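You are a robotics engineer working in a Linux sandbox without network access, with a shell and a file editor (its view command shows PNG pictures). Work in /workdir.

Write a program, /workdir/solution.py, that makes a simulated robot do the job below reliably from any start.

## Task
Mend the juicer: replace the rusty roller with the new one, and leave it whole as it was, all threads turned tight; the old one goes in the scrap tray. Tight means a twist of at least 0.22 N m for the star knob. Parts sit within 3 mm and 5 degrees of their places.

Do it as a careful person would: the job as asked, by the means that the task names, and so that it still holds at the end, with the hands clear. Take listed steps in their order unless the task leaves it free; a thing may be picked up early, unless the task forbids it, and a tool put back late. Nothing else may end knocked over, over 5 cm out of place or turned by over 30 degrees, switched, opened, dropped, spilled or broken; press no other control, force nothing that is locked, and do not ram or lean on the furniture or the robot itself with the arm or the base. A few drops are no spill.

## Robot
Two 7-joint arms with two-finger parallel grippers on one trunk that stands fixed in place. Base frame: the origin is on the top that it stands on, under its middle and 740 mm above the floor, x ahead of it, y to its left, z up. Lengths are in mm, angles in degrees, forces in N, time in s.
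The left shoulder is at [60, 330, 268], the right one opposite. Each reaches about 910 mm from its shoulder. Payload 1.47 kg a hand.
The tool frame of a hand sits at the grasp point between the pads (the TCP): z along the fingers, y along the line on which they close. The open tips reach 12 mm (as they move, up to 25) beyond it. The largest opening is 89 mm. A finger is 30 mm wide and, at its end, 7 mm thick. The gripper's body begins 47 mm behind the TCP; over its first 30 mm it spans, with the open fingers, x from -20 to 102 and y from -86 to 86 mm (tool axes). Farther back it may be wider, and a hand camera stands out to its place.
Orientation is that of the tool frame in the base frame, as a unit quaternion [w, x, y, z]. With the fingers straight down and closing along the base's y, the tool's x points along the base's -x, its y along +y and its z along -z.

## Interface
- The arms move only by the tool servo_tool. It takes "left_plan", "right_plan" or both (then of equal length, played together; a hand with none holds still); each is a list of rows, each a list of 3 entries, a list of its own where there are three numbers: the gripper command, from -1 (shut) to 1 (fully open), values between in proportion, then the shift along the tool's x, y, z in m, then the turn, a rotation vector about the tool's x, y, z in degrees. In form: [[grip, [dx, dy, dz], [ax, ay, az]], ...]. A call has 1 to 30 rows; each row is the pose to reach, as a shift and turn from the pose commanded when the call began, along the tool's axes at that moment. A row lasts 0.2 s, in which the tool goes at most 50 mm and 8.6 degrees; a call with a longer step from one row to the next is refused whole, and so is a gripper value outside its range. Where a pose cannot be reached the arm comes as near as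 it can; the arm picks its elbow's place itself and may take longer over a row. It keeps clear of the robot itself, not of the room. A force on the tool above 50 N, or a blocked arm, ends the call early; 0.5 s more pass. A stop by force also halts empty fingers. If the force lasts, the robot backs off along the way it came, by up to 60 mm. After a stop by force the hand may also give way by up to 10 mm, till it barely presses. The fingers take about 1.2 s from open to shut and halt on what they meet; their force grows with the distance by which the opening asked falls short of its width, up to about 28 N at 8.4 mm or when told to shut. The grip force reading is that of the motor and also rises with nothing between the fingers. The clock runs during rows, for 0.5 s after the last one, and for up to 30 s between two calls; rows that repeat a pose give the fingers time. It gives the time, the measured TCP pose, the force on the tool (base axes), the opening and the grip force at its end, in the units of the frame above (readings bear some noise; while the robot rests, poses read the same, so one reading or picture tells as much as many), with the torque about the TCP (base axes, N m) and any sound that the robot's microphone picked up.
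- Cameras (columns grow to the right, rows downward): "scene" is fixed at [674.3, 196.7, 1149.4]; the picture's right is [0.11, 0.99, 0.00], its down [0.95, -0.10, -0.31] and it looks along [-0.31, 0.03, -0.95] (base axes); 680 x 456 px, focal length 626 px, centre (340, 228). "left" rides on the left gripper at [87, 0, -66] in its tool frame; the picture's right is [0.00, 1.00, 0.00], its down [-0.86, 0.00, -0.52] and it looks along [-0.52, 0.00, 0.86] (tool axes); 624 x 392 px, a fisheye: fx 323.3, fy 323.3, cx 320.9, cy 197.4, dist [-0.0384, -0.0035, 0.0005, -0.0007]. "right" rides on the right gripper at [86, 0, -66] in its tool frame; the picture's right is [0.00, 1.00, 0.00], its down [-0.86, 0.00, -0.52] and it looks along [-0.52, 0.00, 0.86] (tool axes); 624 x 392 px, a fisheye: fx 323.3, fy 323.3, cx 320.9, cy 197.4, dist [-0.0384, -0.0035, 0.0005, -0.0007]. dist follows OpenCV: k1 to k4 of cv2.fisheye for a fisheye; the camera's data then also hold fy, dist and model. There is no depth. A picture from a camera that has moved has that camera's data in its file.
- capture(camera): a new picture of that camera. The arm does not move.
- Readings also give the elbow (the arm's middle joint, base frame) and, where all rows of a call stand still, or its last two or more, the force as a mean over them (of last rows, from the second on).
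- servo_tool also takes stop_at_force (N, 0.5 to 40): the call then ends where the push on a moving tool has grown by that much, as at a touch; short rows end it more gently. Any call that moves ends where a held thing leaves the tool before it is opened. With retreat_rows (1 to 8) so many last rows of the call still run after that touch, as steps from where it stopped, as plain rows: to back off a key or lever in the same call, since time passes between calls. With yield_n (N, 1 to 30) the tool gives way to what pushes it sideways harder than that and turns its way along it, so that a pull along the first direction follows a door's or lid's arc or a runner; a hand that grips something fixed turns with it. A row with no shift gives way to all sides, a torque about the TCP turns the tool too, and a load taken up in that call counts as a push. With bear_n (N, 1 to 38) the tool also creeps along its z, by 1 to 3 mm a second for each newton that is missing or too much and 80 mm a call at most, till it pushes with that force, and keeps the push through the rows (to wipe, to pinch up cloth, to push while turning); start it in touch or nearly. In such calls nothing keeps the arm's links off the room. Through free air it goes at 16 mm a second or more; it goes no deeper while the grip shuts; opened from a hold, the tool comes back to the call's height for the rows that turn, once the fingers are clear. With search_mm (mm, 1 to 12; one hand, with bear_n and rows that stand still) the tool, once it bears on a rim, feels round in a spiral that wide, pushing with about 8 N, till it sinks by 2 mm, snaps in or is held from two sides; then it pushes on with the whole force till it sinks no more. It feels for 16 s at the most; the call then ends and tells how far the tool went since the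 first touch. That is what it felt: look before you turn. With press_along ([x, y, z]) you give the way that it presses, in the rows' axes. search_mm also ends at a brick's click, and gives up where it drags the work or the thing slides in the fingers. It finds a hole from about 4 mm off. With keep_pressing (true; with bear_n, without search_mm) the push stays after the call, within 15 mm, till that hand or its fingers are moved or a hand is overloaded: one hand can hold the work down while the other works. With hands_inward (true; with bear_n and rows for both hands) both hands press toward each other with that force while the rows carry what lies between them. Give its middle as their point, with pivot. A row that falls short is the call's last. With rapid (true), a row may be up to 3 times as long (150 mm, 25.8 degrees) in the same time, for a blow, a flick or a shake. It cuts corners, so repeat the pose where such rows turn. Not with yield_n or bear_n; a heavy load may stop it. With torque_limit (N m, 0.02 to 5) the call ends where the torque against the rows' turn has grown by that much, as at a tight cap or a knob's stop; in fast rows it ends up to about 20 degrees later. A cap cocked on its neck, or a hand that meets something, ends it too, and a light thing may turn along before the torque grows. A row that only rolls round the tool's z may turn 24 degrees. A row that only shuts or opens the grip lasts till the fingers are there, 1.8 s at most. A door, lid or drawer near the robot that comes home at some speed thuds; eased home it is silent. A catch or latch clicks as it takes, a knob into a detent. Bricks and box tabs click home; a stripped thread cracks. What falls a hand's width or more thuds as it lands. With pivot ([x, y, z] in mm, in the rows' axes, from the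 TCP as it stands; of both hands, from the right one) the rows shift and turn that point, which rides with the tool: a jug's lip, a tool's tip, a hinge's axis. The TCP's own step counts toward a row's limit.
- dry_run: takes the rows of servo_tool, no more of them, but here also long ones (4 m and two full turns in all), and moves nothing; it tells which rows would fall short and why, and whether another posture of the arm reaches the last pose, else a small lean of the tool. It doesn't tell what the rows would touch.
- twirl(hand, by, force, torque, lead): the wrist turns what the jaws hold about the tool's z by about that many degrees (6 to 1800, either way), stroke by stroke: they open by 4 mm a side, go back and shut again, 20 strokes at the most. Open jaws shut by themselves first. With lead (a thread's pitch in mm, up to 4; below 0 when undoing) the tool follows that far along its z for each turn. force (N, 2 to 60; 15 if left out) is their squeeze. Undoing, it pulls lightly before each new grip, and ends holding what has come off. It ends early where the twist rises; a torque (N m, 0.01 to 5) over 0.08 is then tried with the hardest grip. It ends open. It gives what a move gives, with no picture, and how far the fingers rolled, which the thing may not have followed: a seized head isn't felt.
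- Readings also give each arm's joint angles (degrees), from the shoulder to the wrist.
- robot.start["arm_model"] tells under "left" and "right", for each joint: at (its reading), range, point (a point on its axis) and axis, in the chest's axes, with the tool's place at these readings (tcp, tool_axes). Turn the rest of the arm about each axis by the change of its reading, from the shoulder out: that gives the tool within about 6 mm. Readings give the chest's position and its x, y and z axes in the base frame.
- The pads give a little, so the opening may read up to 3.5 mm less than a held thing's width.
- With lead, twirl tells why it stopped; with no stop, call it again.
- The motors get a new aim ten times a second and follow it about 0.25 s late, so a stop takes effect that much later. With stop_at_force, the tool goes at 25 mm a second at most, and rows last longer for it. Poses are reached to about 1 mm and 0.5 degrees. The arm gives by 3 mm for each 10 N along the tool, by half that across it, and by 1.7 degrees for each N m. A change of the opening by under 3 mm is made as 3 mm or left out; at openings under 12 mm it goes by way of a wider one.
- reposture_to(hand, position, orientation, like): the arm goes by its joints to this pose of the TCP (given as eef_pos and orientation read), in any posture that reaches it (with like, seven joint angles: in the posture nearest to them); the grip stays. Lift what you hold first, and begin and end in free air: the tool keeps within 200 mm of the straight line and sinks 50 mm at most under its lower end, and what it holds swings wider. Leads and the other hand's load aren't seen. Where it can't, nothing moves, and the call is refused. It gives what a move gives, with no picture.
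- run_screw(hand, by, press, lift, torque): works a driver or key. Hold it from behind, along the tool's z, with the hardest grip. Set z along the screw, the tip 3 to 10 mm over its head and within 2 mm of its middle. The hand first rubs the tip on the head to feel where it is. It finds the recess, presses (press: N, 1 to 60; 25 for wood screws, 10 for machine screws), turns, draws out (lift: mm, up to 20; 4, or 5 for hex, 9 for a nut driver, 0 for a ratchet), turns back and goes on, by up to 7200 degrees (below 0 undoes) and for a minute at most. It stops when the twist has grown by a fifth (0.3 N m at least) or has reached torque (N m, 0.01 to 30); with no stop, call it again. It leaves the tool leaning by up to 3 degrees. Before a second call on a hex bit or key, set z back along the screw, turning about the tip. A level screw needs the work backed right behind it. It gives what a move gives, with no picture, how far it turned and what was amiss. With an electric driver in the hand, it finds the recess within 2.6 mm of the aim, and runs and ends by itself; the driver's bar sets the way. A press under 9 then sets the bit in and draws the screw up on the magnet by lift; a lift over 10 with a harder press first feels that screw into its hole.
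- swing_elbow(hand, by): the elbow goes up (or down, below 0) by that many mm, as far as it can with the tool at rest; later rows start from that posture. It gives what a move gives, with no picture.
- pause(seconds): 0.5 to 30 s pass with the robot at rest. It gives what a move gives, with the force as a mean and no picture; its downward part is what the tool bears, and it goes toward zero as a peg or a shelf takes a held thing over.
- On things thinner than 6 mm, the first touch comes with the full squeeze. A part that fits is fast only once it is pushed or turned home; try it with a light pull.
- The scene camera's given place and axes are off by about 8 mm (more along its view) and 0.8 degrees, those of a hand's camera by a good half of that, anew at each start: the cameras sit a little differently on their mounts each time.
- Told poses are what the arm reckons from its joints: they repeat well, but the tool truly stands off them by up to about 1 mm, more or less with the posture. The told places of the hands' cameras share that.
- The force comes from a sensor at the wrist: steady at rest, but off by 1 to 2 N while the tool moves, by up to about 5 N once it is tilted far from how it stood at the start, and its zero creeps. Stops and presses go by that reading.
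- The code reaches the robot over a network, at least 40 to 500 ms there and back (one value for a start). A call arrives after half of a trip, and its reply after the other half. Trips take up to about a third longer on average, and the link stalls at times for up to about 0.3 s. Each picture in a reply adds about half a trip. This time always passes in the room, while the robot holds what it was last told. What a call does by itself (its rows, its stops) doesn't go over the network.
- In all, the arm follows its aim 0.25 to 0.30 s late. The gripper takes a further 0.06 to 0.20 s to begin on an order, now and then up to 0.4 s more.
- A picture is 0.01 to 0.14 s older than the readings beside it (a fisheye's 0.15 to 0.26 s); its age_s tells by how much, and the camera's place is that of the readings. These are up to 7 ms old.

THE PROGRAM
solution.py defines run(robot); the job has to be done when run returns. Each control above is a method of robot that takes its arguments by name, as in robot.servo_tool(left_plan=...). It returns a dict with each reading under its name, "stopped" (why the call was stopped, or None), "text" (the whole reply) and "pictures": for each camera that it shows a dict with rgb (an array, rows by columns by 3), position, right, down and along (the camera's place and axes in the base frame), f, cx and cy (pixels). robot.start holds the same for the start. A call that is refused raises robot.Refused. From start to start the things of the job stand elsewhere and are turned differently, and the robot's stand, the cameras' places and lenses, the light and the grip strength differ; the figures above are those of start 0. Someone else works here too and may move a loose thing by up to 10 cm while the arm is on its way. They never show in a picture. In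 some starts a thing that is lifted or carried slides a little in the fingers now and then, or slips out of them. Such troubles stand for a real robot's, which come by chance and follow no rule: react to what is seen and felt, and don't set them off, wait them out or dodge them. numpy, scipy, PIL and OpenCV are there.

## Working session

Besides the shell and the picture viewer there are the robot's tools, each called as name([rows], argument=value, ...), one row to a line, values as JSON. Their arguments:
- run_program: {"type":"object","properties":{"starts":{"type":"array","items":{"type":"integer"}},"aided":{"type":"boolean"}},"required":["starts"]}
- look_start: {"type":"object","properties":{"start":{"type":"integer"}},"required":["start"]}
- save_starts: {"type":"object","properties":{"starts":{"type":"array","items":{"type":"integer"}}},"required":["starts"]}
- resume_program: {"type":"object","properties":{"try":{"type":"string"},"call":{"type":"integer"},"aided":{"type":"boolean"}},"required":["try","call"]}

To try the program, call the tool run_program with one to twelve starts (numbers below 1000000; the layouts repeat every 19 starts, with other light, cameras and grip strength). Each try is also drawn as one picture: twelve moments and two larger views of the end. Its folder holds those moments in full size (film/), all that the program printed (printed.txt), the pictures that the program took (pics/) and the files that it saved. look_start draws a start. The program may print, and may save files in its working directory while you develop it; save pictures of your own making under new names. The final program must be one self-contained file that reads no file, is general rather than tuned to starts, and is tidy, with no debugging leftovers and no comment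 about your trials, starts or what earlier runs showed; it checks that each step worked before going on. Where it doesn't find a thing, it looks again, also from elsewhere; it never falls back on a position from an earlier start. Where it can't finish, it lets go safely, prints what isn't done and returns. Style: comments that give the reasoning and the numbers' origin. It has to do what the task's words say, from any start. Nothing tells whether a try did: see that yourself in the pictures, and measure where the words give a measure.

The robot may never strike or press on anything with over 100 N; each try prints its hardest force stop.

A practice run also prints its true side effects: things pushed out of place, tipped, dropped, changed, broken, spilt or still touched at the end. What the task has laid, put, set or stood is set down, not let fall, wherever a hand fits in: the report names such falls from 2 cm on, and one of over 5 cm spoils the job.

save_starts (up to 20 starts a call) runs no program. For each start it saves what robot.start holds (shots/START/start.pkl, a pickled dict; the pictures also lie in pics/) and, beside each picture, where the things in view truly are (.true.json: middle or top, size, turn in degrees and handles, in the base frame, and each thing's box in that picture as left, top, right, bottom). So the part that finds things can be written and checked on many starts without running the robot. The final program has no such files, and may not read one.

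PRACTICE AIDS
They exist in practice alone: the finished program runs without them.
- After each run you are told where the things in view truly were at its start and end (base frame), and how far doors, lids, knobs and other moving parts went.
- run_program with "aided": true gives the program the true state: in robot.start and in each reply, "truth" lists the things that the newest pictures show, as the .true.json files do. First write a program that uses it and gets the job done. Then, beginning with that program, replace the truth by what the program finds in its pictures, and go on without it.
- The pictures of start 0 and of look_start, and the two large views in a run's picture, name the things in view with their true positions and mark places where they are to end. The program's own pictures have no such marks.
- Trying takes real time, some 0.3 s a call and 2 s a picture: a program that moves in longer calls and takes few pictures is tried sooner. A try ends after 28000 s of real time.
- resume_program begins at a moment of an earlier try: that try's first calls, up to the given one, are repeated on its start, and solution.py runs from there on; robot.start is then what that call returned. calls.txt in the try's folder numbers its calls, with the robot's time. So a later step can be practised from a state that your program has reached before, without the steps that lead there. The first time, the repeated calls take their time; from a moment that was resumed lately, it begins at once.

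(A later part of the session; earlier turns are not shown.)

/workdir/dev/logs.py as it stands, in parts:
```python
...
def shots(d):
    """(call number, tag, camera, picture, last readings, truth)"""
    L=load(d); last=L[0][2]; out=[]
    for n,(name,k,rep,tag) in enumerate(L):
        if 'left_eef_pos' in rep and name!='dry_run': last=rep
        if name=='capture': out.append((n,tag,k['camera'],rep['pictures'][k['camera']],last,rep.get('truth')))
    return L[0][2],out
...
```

```bash
cd /workdir && cat src/m_arm.py
```

```text
def hand_balls(opening):
    """Balls (x, y, z, radius) that cover the hand, in the tool's frame."""
    pad = opening / 2
    # The tips swing on an arc: 12 mm beyond the TCP when open, 24 mm from half open on.
    tip = np.interp(opening, (40, 70, 89), (24, 19, 12))
    balls = [(86, 0, -86, 27), (52, 0, -100, 18), (-42, 0, -97, 23), (-42, 0, -120, 23)]
    balls += [(0, 0, z, 46) for z in (-165, -205, -250)]
    for side in (-1, 1):
        balls += [(x, side * (pad + 4), tip - 4, 4) for x in (-11, 0, 11)]
        balls += [(x, side * (pad + 6), tip - back, 6) for x in (-9, 0, 9) for back in (13, 25, 37)]
        balls += [(0, side * (pad + 15), tip - 56, 16), (0, side * (pad + 22), -62, 19)]
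        balls += [(0, side * 22, z, 32) for z in (-79, -115)]
    return np.array(balls, float)


def finger_solids(opening):
    """What the fingers hide from the hand's camera, with 2 mm to spare."""
    pad, tip = opening / 2, np.interp(opening, (40, 70, 89), (24, 19, 12))
    solids = [box((-25, 25), (-60, 60), (-90, -44), "hand")]
    for side in (-1, 1):
        solids += [box((-17, 17), side * np.array([pad - 1.5, pad + 15]), (tip - 50, tip + 2), "hand"),
                   box((-20, 20), side * np.array([pad - 1.5, pad + 42]), (-70, tip - 36), "hand")]
    return solids


def covering_balls(solids):
    """Balls along each cylinder, or all over each box."""
    balls = []
    for solid in solids:
        radius = solid.half[0] if solid.is_round else solid.half.min()
        spans = [np.linspace(-1, 1, int(h / max(radius, 9)) + 1) * max(h - radius / 2, 0)
                 if h > radius or solid.is_round and i == 2 else [0.0] for i, h in enumerate(solid.half)]
        balls += [(*solid.frame(p), radius) for p in itertools.product(*spans)]
    return np.array(balls, float).reshape(-1, 4)


def stance(point, heading, tilt=0.0):
    """A pose of the hand as five numbers, which paths can blend."""
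    return np.array([*point, heading, tilt], float)


def pose_of(five):
    return hand_pose(five[:3], five[3], five[4])


def blend(corners, step, turn_step):
    """Stances along straight lines through the corners, without the first."""
    out = []
    for a, b in zip(corners, corners[1:]):
        count = max(np.linalg.norm(b[:3] - a[:3]) / step, np.linalg.norm(b[3:] - a[3:]) / turn_step)
        count = math.ceil(count - 1e-3)
        out += [a + (b - a) * (i + 1) / count for i in range(count)]
    return out


class Arm:
    """One arm: its readings, its plain moves and the planning of free paths."""

    def __init__(self, robot, hand):
        start = robot.start
        chest = Frame(start["chest position"], np.array(start["chest axes"], float).T)
        self.robot, self.hand = robot, hand
        self.linkage = Linkage(start["arm_model"][hand], chest)
        self.foot = self.linkage.shoulder * (1, 1, 0)
        self.read(start)
        self.aim, self.jaws, self.load = self.pose, self.opening, []

    def read(self, reply):
        def reading(name):
            return np.array(reply[f"{self.hand}_{name}"], float)

        w, x, y, z = reading("orientation")
        self.pose = Frame(reading("eef_pos"), Rotation.from_quat([x, y, z, w]).as_matrix())
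        self.joints, self.torque = reading("joint angles"), reading("wrist_torque")
        self.force = reading("mean force" if f"{self.hand}_mean force" in reply else "ft_force")
        self.opening, self.squeeze = float(reading("opening")), float(reading("grasp_force"))

    @property
    def at(self):
        return stance(self.aim.p, heading_of(self.aim), tilt_of(self.aim))

    def rows(self, poses):
        grip = float(np.clip(self.jaws / 44.5 - 1, -1, 1))
        return [[grip, (self.aim.local(pose.p) / 1000).tolist(),
                 turn_vector(self.aim.R.T @ pose.R).tolist()] for pose in poses]

    def call(self, rows, end, **options):
        """Plays rows that end at this pose; gives the reason if they were cut short."""
        reply = self.robot.servo_tool(**{f"{self.hand}_plan": rows}, **options)
        self.read(reply)
        stopped = reply["stopped"]
        # The measured pose lags the commanded one by a little friction, so the
        # command is kept as long as it is known.
        astray = np.linalg.norm(self.pose.p - end.p) > 4 or np.linalg.norm(turn_vector(self.pose.R.T @ end.R)) > 3
        self.aim = self.pose if stopped or astray or "bear_n" in options else end
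        if stopped and "left the tool" in stopped:
            raise Lost("the thing slipped out of the fingers")
        return stopped or ("fell short" if astray else None)

    def play(self, stances, **options):
        poses = [pose_of(five) for five in stances]
        # 20 rows of 8 degrees keep a call's turn under the half turn at which it would wrap.
        for first in range(0, len(poses), 20):
            part = poses[first:first + 20]
            stopped = self.call(self.rows(part), part[-1], **options)
            if stopped:
                return stopped
        return None

    def move(self, *corners, step=40.0):
        """Through free air; the last 6 mm are slow, so that the arm is at rest for a picture."""
        corners = [self.at] + [np.array(five, float) for five in corners]
        shift = wrap(corners[0][3] - corners[1][3]) + corners[1][3] - corners[0][3]
        corners[0][3] += shift
        stances = blend(corners, step, 8.0)
        if not stances:
            return
        before = ([corners[0]] + stances)[-2]
        stances[-1:] = [before + (stances[-1] - before) * part for part in (0.75, 1.0, 1.0)]
        stopped = self.play(stances)
        if stopped:
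            raise Trouble(f"a move through free air ended early ({stopped})")

    def grip(self, opening):
        self.jaws = opening
        self.call(self.rows([self.aim]), self.aim)

    def body(self, joints):
        """Balls round the upper arm and the forearm, whose housings stand out sideways."""
        points = self.linkage.forward(joints)[1]
        upper = [(*points[1] + (points[3] - points[1]) * part, 85) for part in (0.0, 0.35, 0.7, 1.0)]
        fore = [(*points[3] + (points[4] - points[3]) * part, 72) for part in (0.25, 0.5, 0.75, 1.0)]
        return np.array(upper + fore)

    def column(self):
        """The arm's own foot and shoulder."""
        x, y, _ = self.foot
        return [post(x, y, 64, (0, 10), "white"), post(x, y, 50, (0, 200), "white"),
                post(x, y, 60, (170, 330), "white")]

    def solids(self):
        """The whole arm, as an obstacle for the other one."""
        points = self.linkage.forward(self.joints)[1]
        hand = [post(0, 0, max(60, self.opening), (-310, 25), "white"),
                box((0, 112), (-25, 25), (-115, -60), "black")]
        links = [rod(points[1], points[3], 90, "white"), rod(points[3], points[4], 80, "white")]
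        return self.column() + links + placed(hand, self.pose)

    def gaps(self, stances, obstacles, opening=None, load=None):
        """The least gap of hand and load at each stance."""
        balls = np.vstack([hand_balls(self.opening if opening is None else opening),
                           covering_balls(self.load if load is None else load)])
        points = np.array([pose_of(five)(balls[:, :3]) for five in stances])
        return clearance(obstacles + self.column(), points, balls[:, 3]).min(1)

    def trace(self, joints, stances, obstacles):
        """The joints at the end of a path, or None if the arm can't follow it freely."""
        bodies = [self.body(joints)]
        for five in stances:
            joints = self.linkage.follow(joints, pose_of(five))
            if joints is None:
                return None
            bodies.append(self.body(joints))
        bodies = np.array(bodies)
        gaps = clearance(obstacles, bodies[:, 1:, :3], bodies[:, 1:, 3]).min(1)
        return joints if gaps.min() >= min(gaps[0] - 1, 10) else None

    def detours(self, start, goal):
        """Paths up, across and down, straight or bowed round the shoulder, the shortest first."""
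        paths = []
        a, b = start[:3] * (1, 1, 0) - self.foot, goal[:3] * (1, 1, 0) - self.foot
        swing = wrap(bearing(b) - bearing(a))
        top = max(start[2], goal[2])
        # The wrist's stop lies where the camera faces the shoulder; the turn must not pass there.
        spin = wrap(goal[3] - bearing(b)) - wrap(start[3] - bearing(a)) + swing
        heights = [top] + [z for z in (130, 175, 215, 255, 295, 345, 400) if z > top + 10]
        for height, bow in itertools.product(heights, (0, 260, 340)):
            up, over, end = start.copy(), goal.copy(), goal.copy()
            up[2] = over[2] = height
            over[3] = end[3] = start[3] + spin
            corners = [start, up, over, end]
            if bow:
                for index, part in enumerate((0.25, 0.75)):
                    via = up + (over - up) * index
                    via[:2] = (self.foot + bow * level(bearing(a) + swing * part))[:2]
                    corners.insert(2 + index, via)
            paths.append(corners)
        return sorted(paths, key=lambda corners: len(blend(corners, 20.0, 4.0)))

    def route(self, goal, obstacles, then=(), start=None, joints=None, opening=None, load=None):
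        """Corners of a free path to the goal and the joints after it, or None.

        The arm must also be able to follow the stances that come then.
        """
        start = self.at if start is None else start
        joints = self.joints if joints is None else joints
        ends = self.gaps([start, goal], obstacles, opening, load)
        if ends[1] < 0:
            return None
        tries = 0
        for corners in self.detours(start, goal):
            stances = np.array([start] + blend(corners, 12.0, 6.0))
            # 18 mm of room on the way; near its ends the path is as tight as they are.
            near = [min(gap, 18) - 1 + 0.15 * np.linalg.norm((stances - five)[:, :2], axis=1)
                    for gap, five in zip(ends, (start, corners[-1]))]
            if (self.gaps(stances, obstacles, opening, load) < np.minimum(17, np.minimum(*near))).any():
                continue
            offset = corners[-1] - goal
            coarse = blend(corners + [five + offset for five in then], 50.0, 15.0)
            after = self.trace(joints, coarse, obstacles)
            if after is not None:
                return corners, after
            tries += 1
            if tries == 5:
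                break
        return None

    def allowed(self, corners):
        """Asks the robot, which knows its own shape best."""
        stances = blend(corners, 150.0, 60.0)[:30]
        if not stances or abs(corners[-1][3] - corners[0][3]) > 175:
            return True
        reply = self.robot.dry_run(**{f"{self.hand}_plan": self.rows([pose_of(five) for five in stances])})
        return "fall short" not in reply["text"]

    def travel(self, goal, obstacles, then=()):
        """Goes to the goal if there is a free path."""
        found = self.route(goal, obstacles, then)
        if found is None or not self.allowed(found[0]):
            return False
        self.move(*found[0][1:], step=30.0 if self.load else 45.0)
        return True
```

```bash
cd /workdir && cat dev/rec.py dev/survey.py dev/vt.py dev/logs.py dev/fake.py build.py
```

```text
# ---- development recorder (not part of the final program) ----
import pickle as _pickle, time as _time, traceback as _tb
np.set_printoptions(precision=2, suppress=True, linewidth=170)
_LOG=open('trace.txt','w')
def dbg(*a): print(*a,file=_LOG,flush=True)
class Recorder:
    def __init__(s, robot):
        s._r=robot; s.start=robot.start; s.Refused=robot.Refused; s.n=0; s.f=open('log.pkl','wb'); s.truth=robot.start.get('truth')
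        s.tag=''; s.t=0; s._dump('start',{},robot.start)
    def _dump(s,name,k,rep):
        rep=dict(rep); 
        if rep.get('pictures'):
            rep['pictures']={c:{**{a:b for a,b in p.items() if a!='rgb'},'png':cv2.imencode('.png',p['rgb'])[1].tobytes()} for c,p in rep['pictures'].items()}
        _pickle.dump((name,k,rep,getattr(s,'tag','')),s.f); s.f.flush()
    def __getattr__(s,name):
        fn=getattr(s._r,name)
        def call(**k):
            s.n+=1
            rep=fn(**k)
            if rep.get('truth'): s.truth=rep['truth']
            s._dump(name,k,rep)
            st=[f.name for f in _tb.extract_stack()[:-1] if f.name not in('call','play','run','<module>','_run','main','_run_code','_run_module_as_main')][-4:]
            h='left' if 'left_plan' in k or k.get('hand')=='left' else 'right'
            if h+'_eef_pos' in rep and name!='dry_run':
                s.t=rep['t']
                w,x,y,z=rep[h+'_orientation']; P=Frame(rep[h+'_eef_pos'],Rotation.from_quat([x,y,z,w]).as_matrix())
                o={a:b for a,b in k.items() if not a.endswith('_plan') and a!='hand'}
                dbg(f"  #{s.n} t={rep['t']:.1f} {'/'.join(st)} {h[0]} n={len(k.get(h+'_plan',[]))} {o or ''} p={P.p} h={heading_of(P):.1f} ti={tilt_of(P):.1f} F={np.array(rep.get(h+'_mean force',rep[h+'_ft_force']))} T={np.array(rep[h+'_wrist_torque'])} op={rep[h+'_opening']} gf={rep[h+'_grasp_force']} q={np.round(rep[h+'_joint angles']).astype(int)}"+(f" STOP {rep['stopped'][:45]}" if rep['stopped'] else '')+(' SHORT' if 'out of reach' in rep['text'] else '')+''.join(' SOUND '+l for l in rep['text'].split('\n') if 'sound' in l.lower() or 'heard' in l.lower()))
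            elif name=='dry_run':
                if 'fall short' in rep['text']: dbg(f"  #{s.n} dry {rep['text'][:260]!r}")
            else: dbg(f"  #{s.n} {name} {k} {'/'.join(st)}")
            return rep
        return call

def run(robot):
    robot=Recorder(robot)
    T=robot.start['truth']
    pl=[x for x in T if x['name']=='green cheek plate'][0]
    J=upright(np.array(pl['centre'])-turn(UP,pl['yaw'])@[0,6.4,145],pl['yaw'])
    arms=sorted([Arm(robot,h) for h in('left','right')],key=lambda a:np.linalg.norm(a.foot-J.p))
    arm,idle=arms
    obs=placed(ROOM+FRAME+placed(PLATE,Frame((0,0,123))),J)+[post(0,0,70,(0,130),'black'),rod((0,0,0),(-150,0,700),30,'black')]
    def leaf(seen):
        lf=[x for x in seen if x['name']=='leaflet']
        if not lf: return placed([box((-20,350),(230,500),(0,270),'white')],J)
        L=upright(np.array(lf[0]['centre'])*(1,1,0),lf[0]['yaw'])
        return placed([box((-215,215),(-100+i*19,100),(0,27*(i+1.5)),'white') for i in range(9)],L)
    obs+=leaf(T)
    for a in arms:
        a.read(robot.swing_elbow(hand=a.hand,by=200)); a.aim=a.pose
    spots=[stance(idle.foot+r*level(b)+UP*330,b+30*np.sign(idle.foot[1])) for r in(200,240,280,330) for b in range(-90,91,15)]
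    spots=[s for s in spots if idle.gaps([s],obs)[0]>45]
    spots.sort(key=lambda s:-np.linalg.norm(s[:2]-J.p[:2])+(1e3 if bearing(s[:3]-idle.foot)*np.sign(idle.foot[1])>20 or abs(bearing(s[:3]-idle.foot))>61 else 0))
    idle.jaws=0
    for s in spots:
        if idle.travel(s,obs+arm.solids()): dbg('parked',s,J.local(s[:3])); break
    obs=obs+idle.solids()
    def shot(tag,p,h,t=0):
        t0=_time.time()
        try: ok=arm.travel(stance(p,h,t),obs)
        except Trouble as e: dbg('TROUBLE',e); return False
        if not ok: dbg('no route',tag,p,h,_time.time()-t0); return False
        dbg('track',arm.aim.local(arm.pose.p),turn_vector(arm.aim.R.T@arm.pose.R))
        robot.tag=tag; robot.capture(camera=arm.hand); robot.tag=''
        return True
    out=bearing(J.p-arm.foot)
    hs=[out+d for d in(-110,-35,35,110)]
    if wrap(arm.at[3]-out)>0: hs=hs[::-1]
    for h in hs: shot('survey',J.p+50*level(h)+UP*300,h)
    for d in (0,180):
        if abs(wrap(J.yaw+d-out))<140: shot('near',J.p+30*level(J.yaw+d)+UP*230,J.yaw+d)
    robot.capture(camera='scene')
    arm.read(robot.swing_elbow(hand=arm.hand,by=200)); arm.aim=arm.pose
    def tr(name):
        return [np.array(x['centre'],float) for x in seen if x['name']==name and abs(x['centre'][2]-82)>3]
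    seen=list(T)+list(robot.truth)
    obs=[o for o in obs if not(o.paint=='white' and not o.is_round)]
    obs+=leaf(seen)
    for p in tr('roller')[-1:]:
        o=bearing(p-arm.foot); r=np.linalg.norm((p-arm.foot)[:2]); n=0
        for d,z in ((-60,260),(60,260),(0,200),(-30,230),(30,230),(0,300),(90,300)):
            n+=shot('roller',p*(1,1,0)+UP*z+level(o)*max(0,200-r),o+d)
            if n==3: break
    p=J((205,20,0)); o=bearing(p-arm.foot)
    shot('block',p+UP*200,o) or shot('block',p+UP*260,o)
    p=J((-260,20,0)); o=bearing(p-arm.foot)
    shot('tray',p+UP*260,o) or shot('tray',p+UP*320,o)
import sys; sys.path[:0]=['/workdir','/workdir/dev','/workdir/tmp']
import glob,time
exec(''.join(open(p).read() for p in sorted(glob.glob('/workdir/src/*.py'))))
from logs import *
np.set_printoptions(precision=2,suppress=True,linewidth=170)
def toolof(r,h):
    w,x,y,z=r[h+'_orientation']; return Frame(r[h+'_eef_pos'],Rotation.from_quat([x,y,z,w]).as_matrix())
def mkview(s,mount=None):
    n,tag,c,p,r,t=s
    v=View(p,mount,placed(finger_solids(r[c+'_opening']),toolof(r,c)) if c!='scene' else ()); v.n=n; v.tag=tag; v.truth=t
    if c!='scene': v.tool=toolof(r,c)
    return v
def trueJ(T):
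    pl=[x for x in T if x['name']=='green cheek plate'][0]
    return upright(np.array(pl['centre'])-turn(UP,pl['yaw'])@[0,6.4,145],pl['yaw'])
def draw(v,solids,scenery,k=3,allp=False,reach=3,crop=None):
    im=cv2.resize(v.rgb.astype('u1'),None,fx=k,fy=k,interpolation=cv2.INTER_CUBIC)
    f=lambda p:tuple(int(x) for x in np.round((p+0.5)*k-0.5))
    if allp:
        for s in solids:
            for p in v.project(edges(s,v.camera.p,2.0)[0]): cv2.circle(im,f(p),1,(255,0,255),-1)
        return im
    pts,px,n,st=expected_edges(v,solids,scenery)
    if len(pts):
        sh,ok=seek_edges(v,px,n,st,reach)
        for p,nn,s,o in zip(px,n,sh,ok):
            cv2.circle(im,f(p),1,(0,255,255) if o and abs(s)<1.2 else (255,0,0),-1)
    if crop and len(pts):
        lo=np.maximum(px.min(0)-crop,0)*k; hi=(px.max(0)+crop)*k; im=im[int(lo[1]):int(hi[1]),int(lo[0]):int(hi[0])]
    return im
def tile(ims,out='/workdir/tmp/a.png',cols=2,size=None):
    H=size[1] if size else max(i.shape[0] for i in ims); W=size[0] if size else max(i.shape[1] for i in ims); r=[]
    for i in ims:
        if size:
            k=min(W/i.shape[1],H/i.shape[0]); i=cv2.resize(i,(int(i.shape[1]*k),int(i.shape[0]*k)),interpolation=cv2.INTER_AREA)
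        z=np.zeros((H,W,3),'u1'); z[:i.shape[0],:i.shape[1]]=i; r.append(z)
    while len(r)%cols: r.append(r[0]*0)
    cv2.imwrite(out,np.vstack([np.hstack(r[i:i+cols]) for i in range(0,len(r),cols)])[:,:,::-1])
RUNS=['011_start0','011_start1','011_start2','011_start3','010_start5','010_start7','011_start8','011_start9','011_start13','011_start14','011_start17','011_start18']
import pickle,cv2,numpy as np,sys,glob
def load(d):
    out=[]; f=open(glob.glob(f'/workdir/runs/{d}/log.pkl')[0],'rb')
    while True:
        try: e=pickle.load(f)
        except (EOFError,pickle.UnpicklingError): break
        for p in (e[2].get('pictures') or {}).values():
            p['rgb']=cv2.imdecode(np.frombuffer(p.pop('png'),np.uint8),1)
        out.append(e)
    return out
def shots(d):
    """(call number, tag, camera, picture, last readings, truth)"""
    L=load(d); last=L[0][2]; out=[]
    for n,(name,k,rep,tag) in enumerate(L):
        if 'left_eef_pos' in rep and name!='dry_run': last=rep
        if name=='capture': out.append((n,tag,k['camera'],rep['pictures'][k['camera']],last,rep.get('truth')))
    return L[0][2],out
def sheet(ims,out,cols=3,k=1.0):
    r=[]
    for t,im in ims:
        im=cv2.resize(im[:,:,::-1].copy(),(int(624*k),int(392*k)),interpolation=cv2.INTER_CUBIC if k>1 else cv2.INTER_AREA)
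        cv2.putText(im,t,(8,20),0,0.6,(0,255,255),2); r.append(im)
    while len(r)%cols: r.append(np.zeros_like(r[0]))
    cv2.imwrite(out,np.vstack([np.hstack(r[i:i+cols]) for i in range(0,len(r),cols)]))
if __name__=='__main__':
    d=sys.argv[1]; sel=sys.argv[4:]
    _,S=shots(d)
    if len(sel)==1 and '-' in sel[0]: a,b=map(int,sel[0].split('-')); sel=[str(i) for i in range(a,b+1)]
    sheet([(f'{n} {tag}',p['rgb']) for n,tag,c,p,_,_ in S if not sel or str(n) in sel or tag in sel],'/workdir/tmp/a.png',int(sys.argv[2]),float(sys.argv[3]))
"""kinematic stand-in for the robot, to test planning offline"""
import pickle,sys,numpy as np
sys.path.insert(0,'/workdir'); sys.path.insert(0,'/workdir/tmp')
import solution as S
from scipy.spatial.transform import Rotation
from lay import things
class Fake:
    class Refused(Exception): pass
    def __init__(s,i):
        s.start=pickle.load(open(f'/workdir/shots/{i}/start.pkl','rb')); s.start['truth']=things(i); s.state=dict(s.start); s.state.pop('pictures'); s.state['stopped']=None; s.state['text']=''
        s.K={h:S.Linkage(s.start['arm_model'][h],S.Frame(s.start['chest position'],np.array(s.start['chest axes']).T)) for h in('left','right')}
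    def servo_tool(s,**k):
        h='left' if 'left_plan' in k else 'right'; st=s.state
        w,x,y,z=st[h+'_orientation']; P=S.Frame(st[h+'_eef_pos'],Rotation.from_quat([x,y,z,w]).as_matrix()); q=np.array(st[h+'_joint angles'],float)
        rows=k[h+'_plan']; assert 1<=len(rows)<=30; pd=np.zeros(3); pr=np.zeros(3); Q=P
        for g,d,r in rows:
            d=np.array(d)*1000; r=np.array(r)
            assert np.linalg.norm(d-pd)<=50.01,(d,pd)
            N=P.nudged(np.r_[d,r]); tv=S.turn_vector(Q.R.T@N.R)
            assert np.linalg.norm(tv)<=8.6 or (np.linalg.norm(tv[:2])<1e-3 and abs(tv[2])<=24),tv
            pd,pr=d,r; Q=N
            q2=s.K[h].follow(q,Q); assert q2 is not None,'unreachable'; q=q2
        x,y,z,w=Rotation.from_matrix(Q.R).as_quat()
        st.update({h+'_eef_pos':Q.p,h+'_orientation':[w,x,y,z],h+'_joint angles':q,h+'_opening':(g+1)*44.5,'t':st['t']+0.2*len(rows)+0.9})
        return dict(st)
    def swing_elbow(s,**k): return dict(s.state)
    def dry_run(s,**k): return dict(text='every row is in reach',stopped=None)
    def capture(s,**k): return dict(text='',stopped=None,pictures={})
if __name__=='__main__':
    for i in sys.argv[1:]:
        print('=====',i); S.run(Fake(int(i)))
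import sys,glob
parts=sorted(glob.glob('/workdir/src/*.py'))+sys.argv[1:]
open('/workdir/solution.py','w').write(''.join(open(p).read() for p in parts))
```

```bash
cd /workdir && cat tmp/lay.py tmp/t3.py tmp/t4.py dev/refine.py; cat shots/5/*scene*.true.json 2>/dev/null | head -80; ls shots/5 shots/5/* | head
```

```text
import pickle, numpy as np, json, sys, glob
np.set_printoptions(precision=0,suppress=True,linewidth=170)
def things(i):
    out={}
    for c in ('scene','left','right'):
        for t in json.load(open(f'shots/{i}/pics/000_{c}.true.json'))['things']:
            if 'centre' in t: out[(t['name'],tuple(t['centre']))]=t
    return list(out.values())
if __name__=='__main__':
  for i in sorted(int(p.split('/')[1]) for p in glob.glob('shots/*')):
    S=pickle.load(open(f'shots/{i}/start.pkl','rb')); t=things(i)
    pl=[x for x in t if x['name']=='green cheek plate'][0]
    a=np.radians(pl['yaw']); R=np.array([[np.cos(a),-np.sin(a),0],[np.sin(a),np.cos(a),0],[0,0,1]])
    c=np.array(pl['centre'])-R@[0,6.4,145]
    L=lambda p:(np.array(p)-c)@R
    s=f"{i:2d} yaw {pl['yaw']:5.0f} sh L{L([60,330,0])[:2]} R{L([60,-330,0])[:2]} pole{L([0,0,0])[:2]}"
    for x in t:
        if x['name']=='roller' and abs(x['centre'][2]-82)>3 or x['name'] in('scrap tray','leaflet'):
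            s+=f" | {x['name'][:4]} {L(x['centre'])} {(x['yaw']-pl['yaw']+180)%360-180:.0f} {x['tilt']}"
    print(s)
  S=pickle.load(open('shots/0/start.pkl','rb'))
  np.set_printoptions(precision=1)
  for k,v in S['arm_model']['left'].items(): print(k,np.array(v))
exec(open('/workdir/dev/refine.py').read())
import pickle
cal=pickle.load(open('/workdir/tmp/cal.pkl','rb'))
def ortho(V,F,xs,ys,z,k,lines=10):
    g=np.stack(np.meshgrid(np.arange(*xs,1/k),np.arange(ys[1],ys[0],-1/k),z),-1)[:,:,0]; P=F(g); acc=0;w=0
    for v in V:
        px=v.project(P); ok=v.holds(px)[...,None]; acc=acc+sample(v.rgb,px)*ok; w=w+ok
    im=(acc/np.maximum(w,1)).astype('u1').copy()
    for x in range(xs[0],xs[1],lines): cv2.line(im,(int((x-xs[0])*k),0),(int((x-xs[0])*k),8),(255,255,0),1); (x//lines)%2 or cv2.putText(im,str(x),(int((x-xs[0])*k),20),0,.4,(255,255,0))
    for y in range(ys[0],ys[1],lines): cv2.line(im,(0,int((ys[1]-y)*k)),(8,int((ys[1]-y)*k)),(255,255,0),1); (y//lines)%2 or cv2.putText(im,str(y),(10,int((ys[1]-y)*k)),0,.4,(255,255,0))
    cv2.putText(im,f'z={z}',(im.shape[1]-70,im.shape[0]-8),0,.6,(255,255,0),2)
    return im
ims=[]
d='011_start8'; st,S=shots(d); M=Frame(*cal[d][2:]); J=Frame(*cal[d][:2]); V=[mkview(s,M) for s in S if s[1] in('roller','block')]
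ims+=[ortho(V,J,(150,270),(-40,80),z,4) for z in(20,25,30,35)]
d='011_start2'; st,S=shots(d); M=Frame(*cal[d][2:]); J=Frame(*cal[d][:2]); V=[mkview(s,M) for s in S if s[1] in('roller','block')]
ims+=[ortho(V,Frame(),(-140,100),(-120,120),z,2,20) for z in(40,90,105,120)]
tile(ims,cols=4)
exec(open('/workdir/dev/refine.py').read())
import pickle
cal=pickle.load(open('/workdir/tmp/cal.pkl','rb'))
def rollerF(t):
    return Frame(t['centre'],turn(UP,t['yaw'])@turn((1,0,0),t['tilt']))
ims=[]
for d,ns in (('010_start7',(25,30,42)),('011_start2',(24,31,34))):
    st,S=shots(d); M=Frame(*cal[d][2:]); J=Frame(*cal[d][:2])
    T=st['truth']+[t for s in S for t in s[5]]
    lf=[x for x in T if x['name']=='leaflet'][0]; L=upright(np.array(lf['centre'])*(1,1,0),lf['yaw'])*Frame((0,-96.5,0))
    r=[x for x in T if x['name']=='roller' and abs(x['centre'][2]-82)>3][0]
    sol=placed(LEAFLET,L)+MAST+placed(roller()[:2],rollerF(r))+placed(placed(TRAY[1:],Frame((-260,20,0)))+placed(BLOCK,Frame((220,20,0)))+FITTINGS[1:2]+ROOM[:1],J)+[post(60,y,r_,z,'w') for y in(330,-330) for r_,z in((64,(0,10)),(50,(0,200)),(60,(170,330)))]
    for s in S:
        if s[0] in ns: ims.append(draw(mkview(s,M if s[2]!='scene' else None),sol,[],2,True))
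tile(ims,cols=2,size=(1000,660))
exec(open('/workdir/dev/vt.py').read())
def refine(cases,solids,reach,prior=3.0,tie=None):
    """cases: (view, frame, scenery). returns new solids, and prints"""
    rows=[[] for _ in solids]
    for v,F,scen in cases:
        W=placed(solids,F)
        pts,px,n,st=expected_edges(v,W,scen)
        if not len(pts): continue
        sh,ok=seek_edges(v,px,n,st,reach)
        # owner
        own=np.full(len(pts),-1); apart=np.linalg.norm(W[0].frame.p-v.camera.p)/v.focal[0]
        for i,s in enumerate(W):
            E=edges(s,v.camera.p,apart*max(3.5,s.half.max()/18))[0]
            own[(np.abs(pts[:,None]-E[None]).sum(-1).min(1)<1e-6)&(own<0)]=i
        for i,s in enumerate(W):
            m=ok&(own==i)
            if not m.any(): continue
            q=s.frame.local(pts[m])/s.half; J=[]
            for j in range(6):
                d=np.zeros((m.sum(),3))
                if j<3: d[:,j]=1
                elif s.is_round and j==3: d[:,:2]=q[:,:2]
                elif s.is_round and j==4: pass
                else: d[:,j-3]=q[:,j-3]
                J.append(((v.project(pts[m]+0.05*d@s.frame.R.T)-px[m])*n[m]).sum(1)/0.05)
            rows[i].append(np.column_stack(J+[sh[m]]))
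    out=[]
    for s,r in zip(solids,rows):
        if not r: out.append(s); continue
        r=np.vstack(r); A,b=r[:,:6].copy(),r[:,6]; x=np.zeros(6)
        if s.half[2]<0.5: A[:,5]=0; A[:,2]=0
        for sc in np.geomspace(reach,0.6,6):
            w=1/(1+((b-A@x)/sc)**2)**2
            x=np.linalg.solve(A.T@(A*w[:,None])+np.eye(6)*prior,A.T@(w*b))
        if s.is_round: x[4]=x[3]
        t=Solid(s.frame.nudged(np.r_[x[:3],0,0,0]),s.half+x[3:],s.is_round,s.paint); t.n=len(b); t.ok=(np.abs(b-A@x)<1).mean(); out.append(t)
    return out
def show(solids):
    for s in solids:
        c,h=s.frame.p,s.half
        print(f'{s.paint:7s}',(f'post {c[0]:.2f} {c[1]:.2f} r={h[0]:.2f}' if s.is_round else f'box ({c[0]-h[0]:.2f},{c[0]+h[0]:.2f}) ({c[1]-h[1]:.2f},{c[1]+h[1]:.2f})'),f'z ({c[2]-h[2]:.2f},{c[2]+h[2]:.2f})',getattr(s,'n',0),round(getattr(s,'ok',0),2))
shots/5/start.pkl

shots/5:
pics
start.pkl

shots/5/pics:
000_left.json
000_left.png
000_left.true.json
```

View /workdir/start0/pics/000_scene.png

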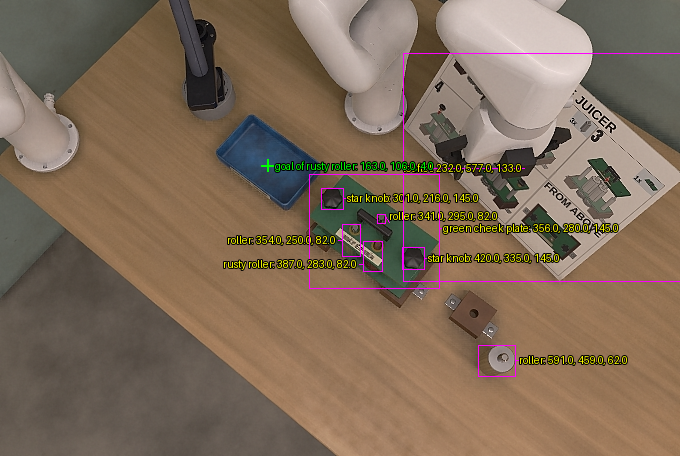

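```bash
cd /workdir && python3 dev/logs.py 011_start13 3 1.0 && python3 - <<'E'
import sys; sys.path[:0]=['dev']
from logs import *
st,S=shots('011_start13')
print([(s[0],s[1]) for s in S])
for t in st['truth']: print(t)
E
```

```text
[(8, 'survey'), (11, 'survey'), (14, 'survey'), (17, 'survey'), (20, 'near'), (23, 'near'), (24, ''), (29, 'roller'), (32, 'roller'), (35, 'roller'), (38, 'block'), (41, 'tray')]
{'name': 'roller', 'centre': [318.0, 281.0, 82.0], 'size': [44.0, 44.0, 124.0], 'yaw': -135.0, 'tilt': 0, 'foot_top_z': [20.0, 144.0]}
{'name': 'roller', 'centre': [229.0, 110.0, 62.0], 'size': [44.0, 44.0, 124.0], 'yaw': -74.0, 'tilt': 0, 'foot_top_z': [0.0, 124.0]}
{'name': 'roller', 'centre': [330.0, 236.0, 82.0], 'size': [44.0, 44.0, 124.0], 'yaw': -135.0, 'tilt': 0, 'foot_top_z': [20.0, 144.0]}
{'name': 'green cheek plate', 'centre': [316.0, 250.0, 145.0], 'size': [200.0, 99.0, 44.0], 'yaw': -135.0, 'tilt': 0, 'foot_top_z': [123.0, 167.0]}
{'name': 'star knob', 'centre': [370.0, 314.0, 145.0], 'size': [34.0, 34.0, 28.0], 'yaw': -135.0, 'tilt': 0, 'foot_top_z': [131.0, 159.0]}
{'name': 'star knob', 'centre': [252.0, 195.0, 145.0], 'size': [34.0, 34.0, 28.0], 'yaw': -135.0, 'tilt': 0, 'foot_top_z': [131.0, 159.0]}
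{'name': 'rusty roller', 'centre': [285.0, 248.0, 82.0], 'size': [44.0, 44.0, 124.0], 'yaw': -135.0, 'tilt': 0, 'foot_top_z': [20.0, 144.0]}
{'name': 'cane scrap', 'top': [509.0, 424.0, 4.0], 'size': [174.0, 104.0], 'yaw': -135.0}
{'name': 'leaflet', 'centre': [464.0, 4.0, 133.0], 'size': [420.0, 193.0, 265.0], 'yaw': -150.0, 'tilt': 0, 'foot_top_z': [0.0, 265.0]}
{'name': 'scrap tray', 'centre': [509.0, 424.0, 18.0], 'size': [180.0, 110.0, 36.0], 'yaw': -135.0, 'tilt': 0, 'foot_top_z': [0.0, 36.0]}
```

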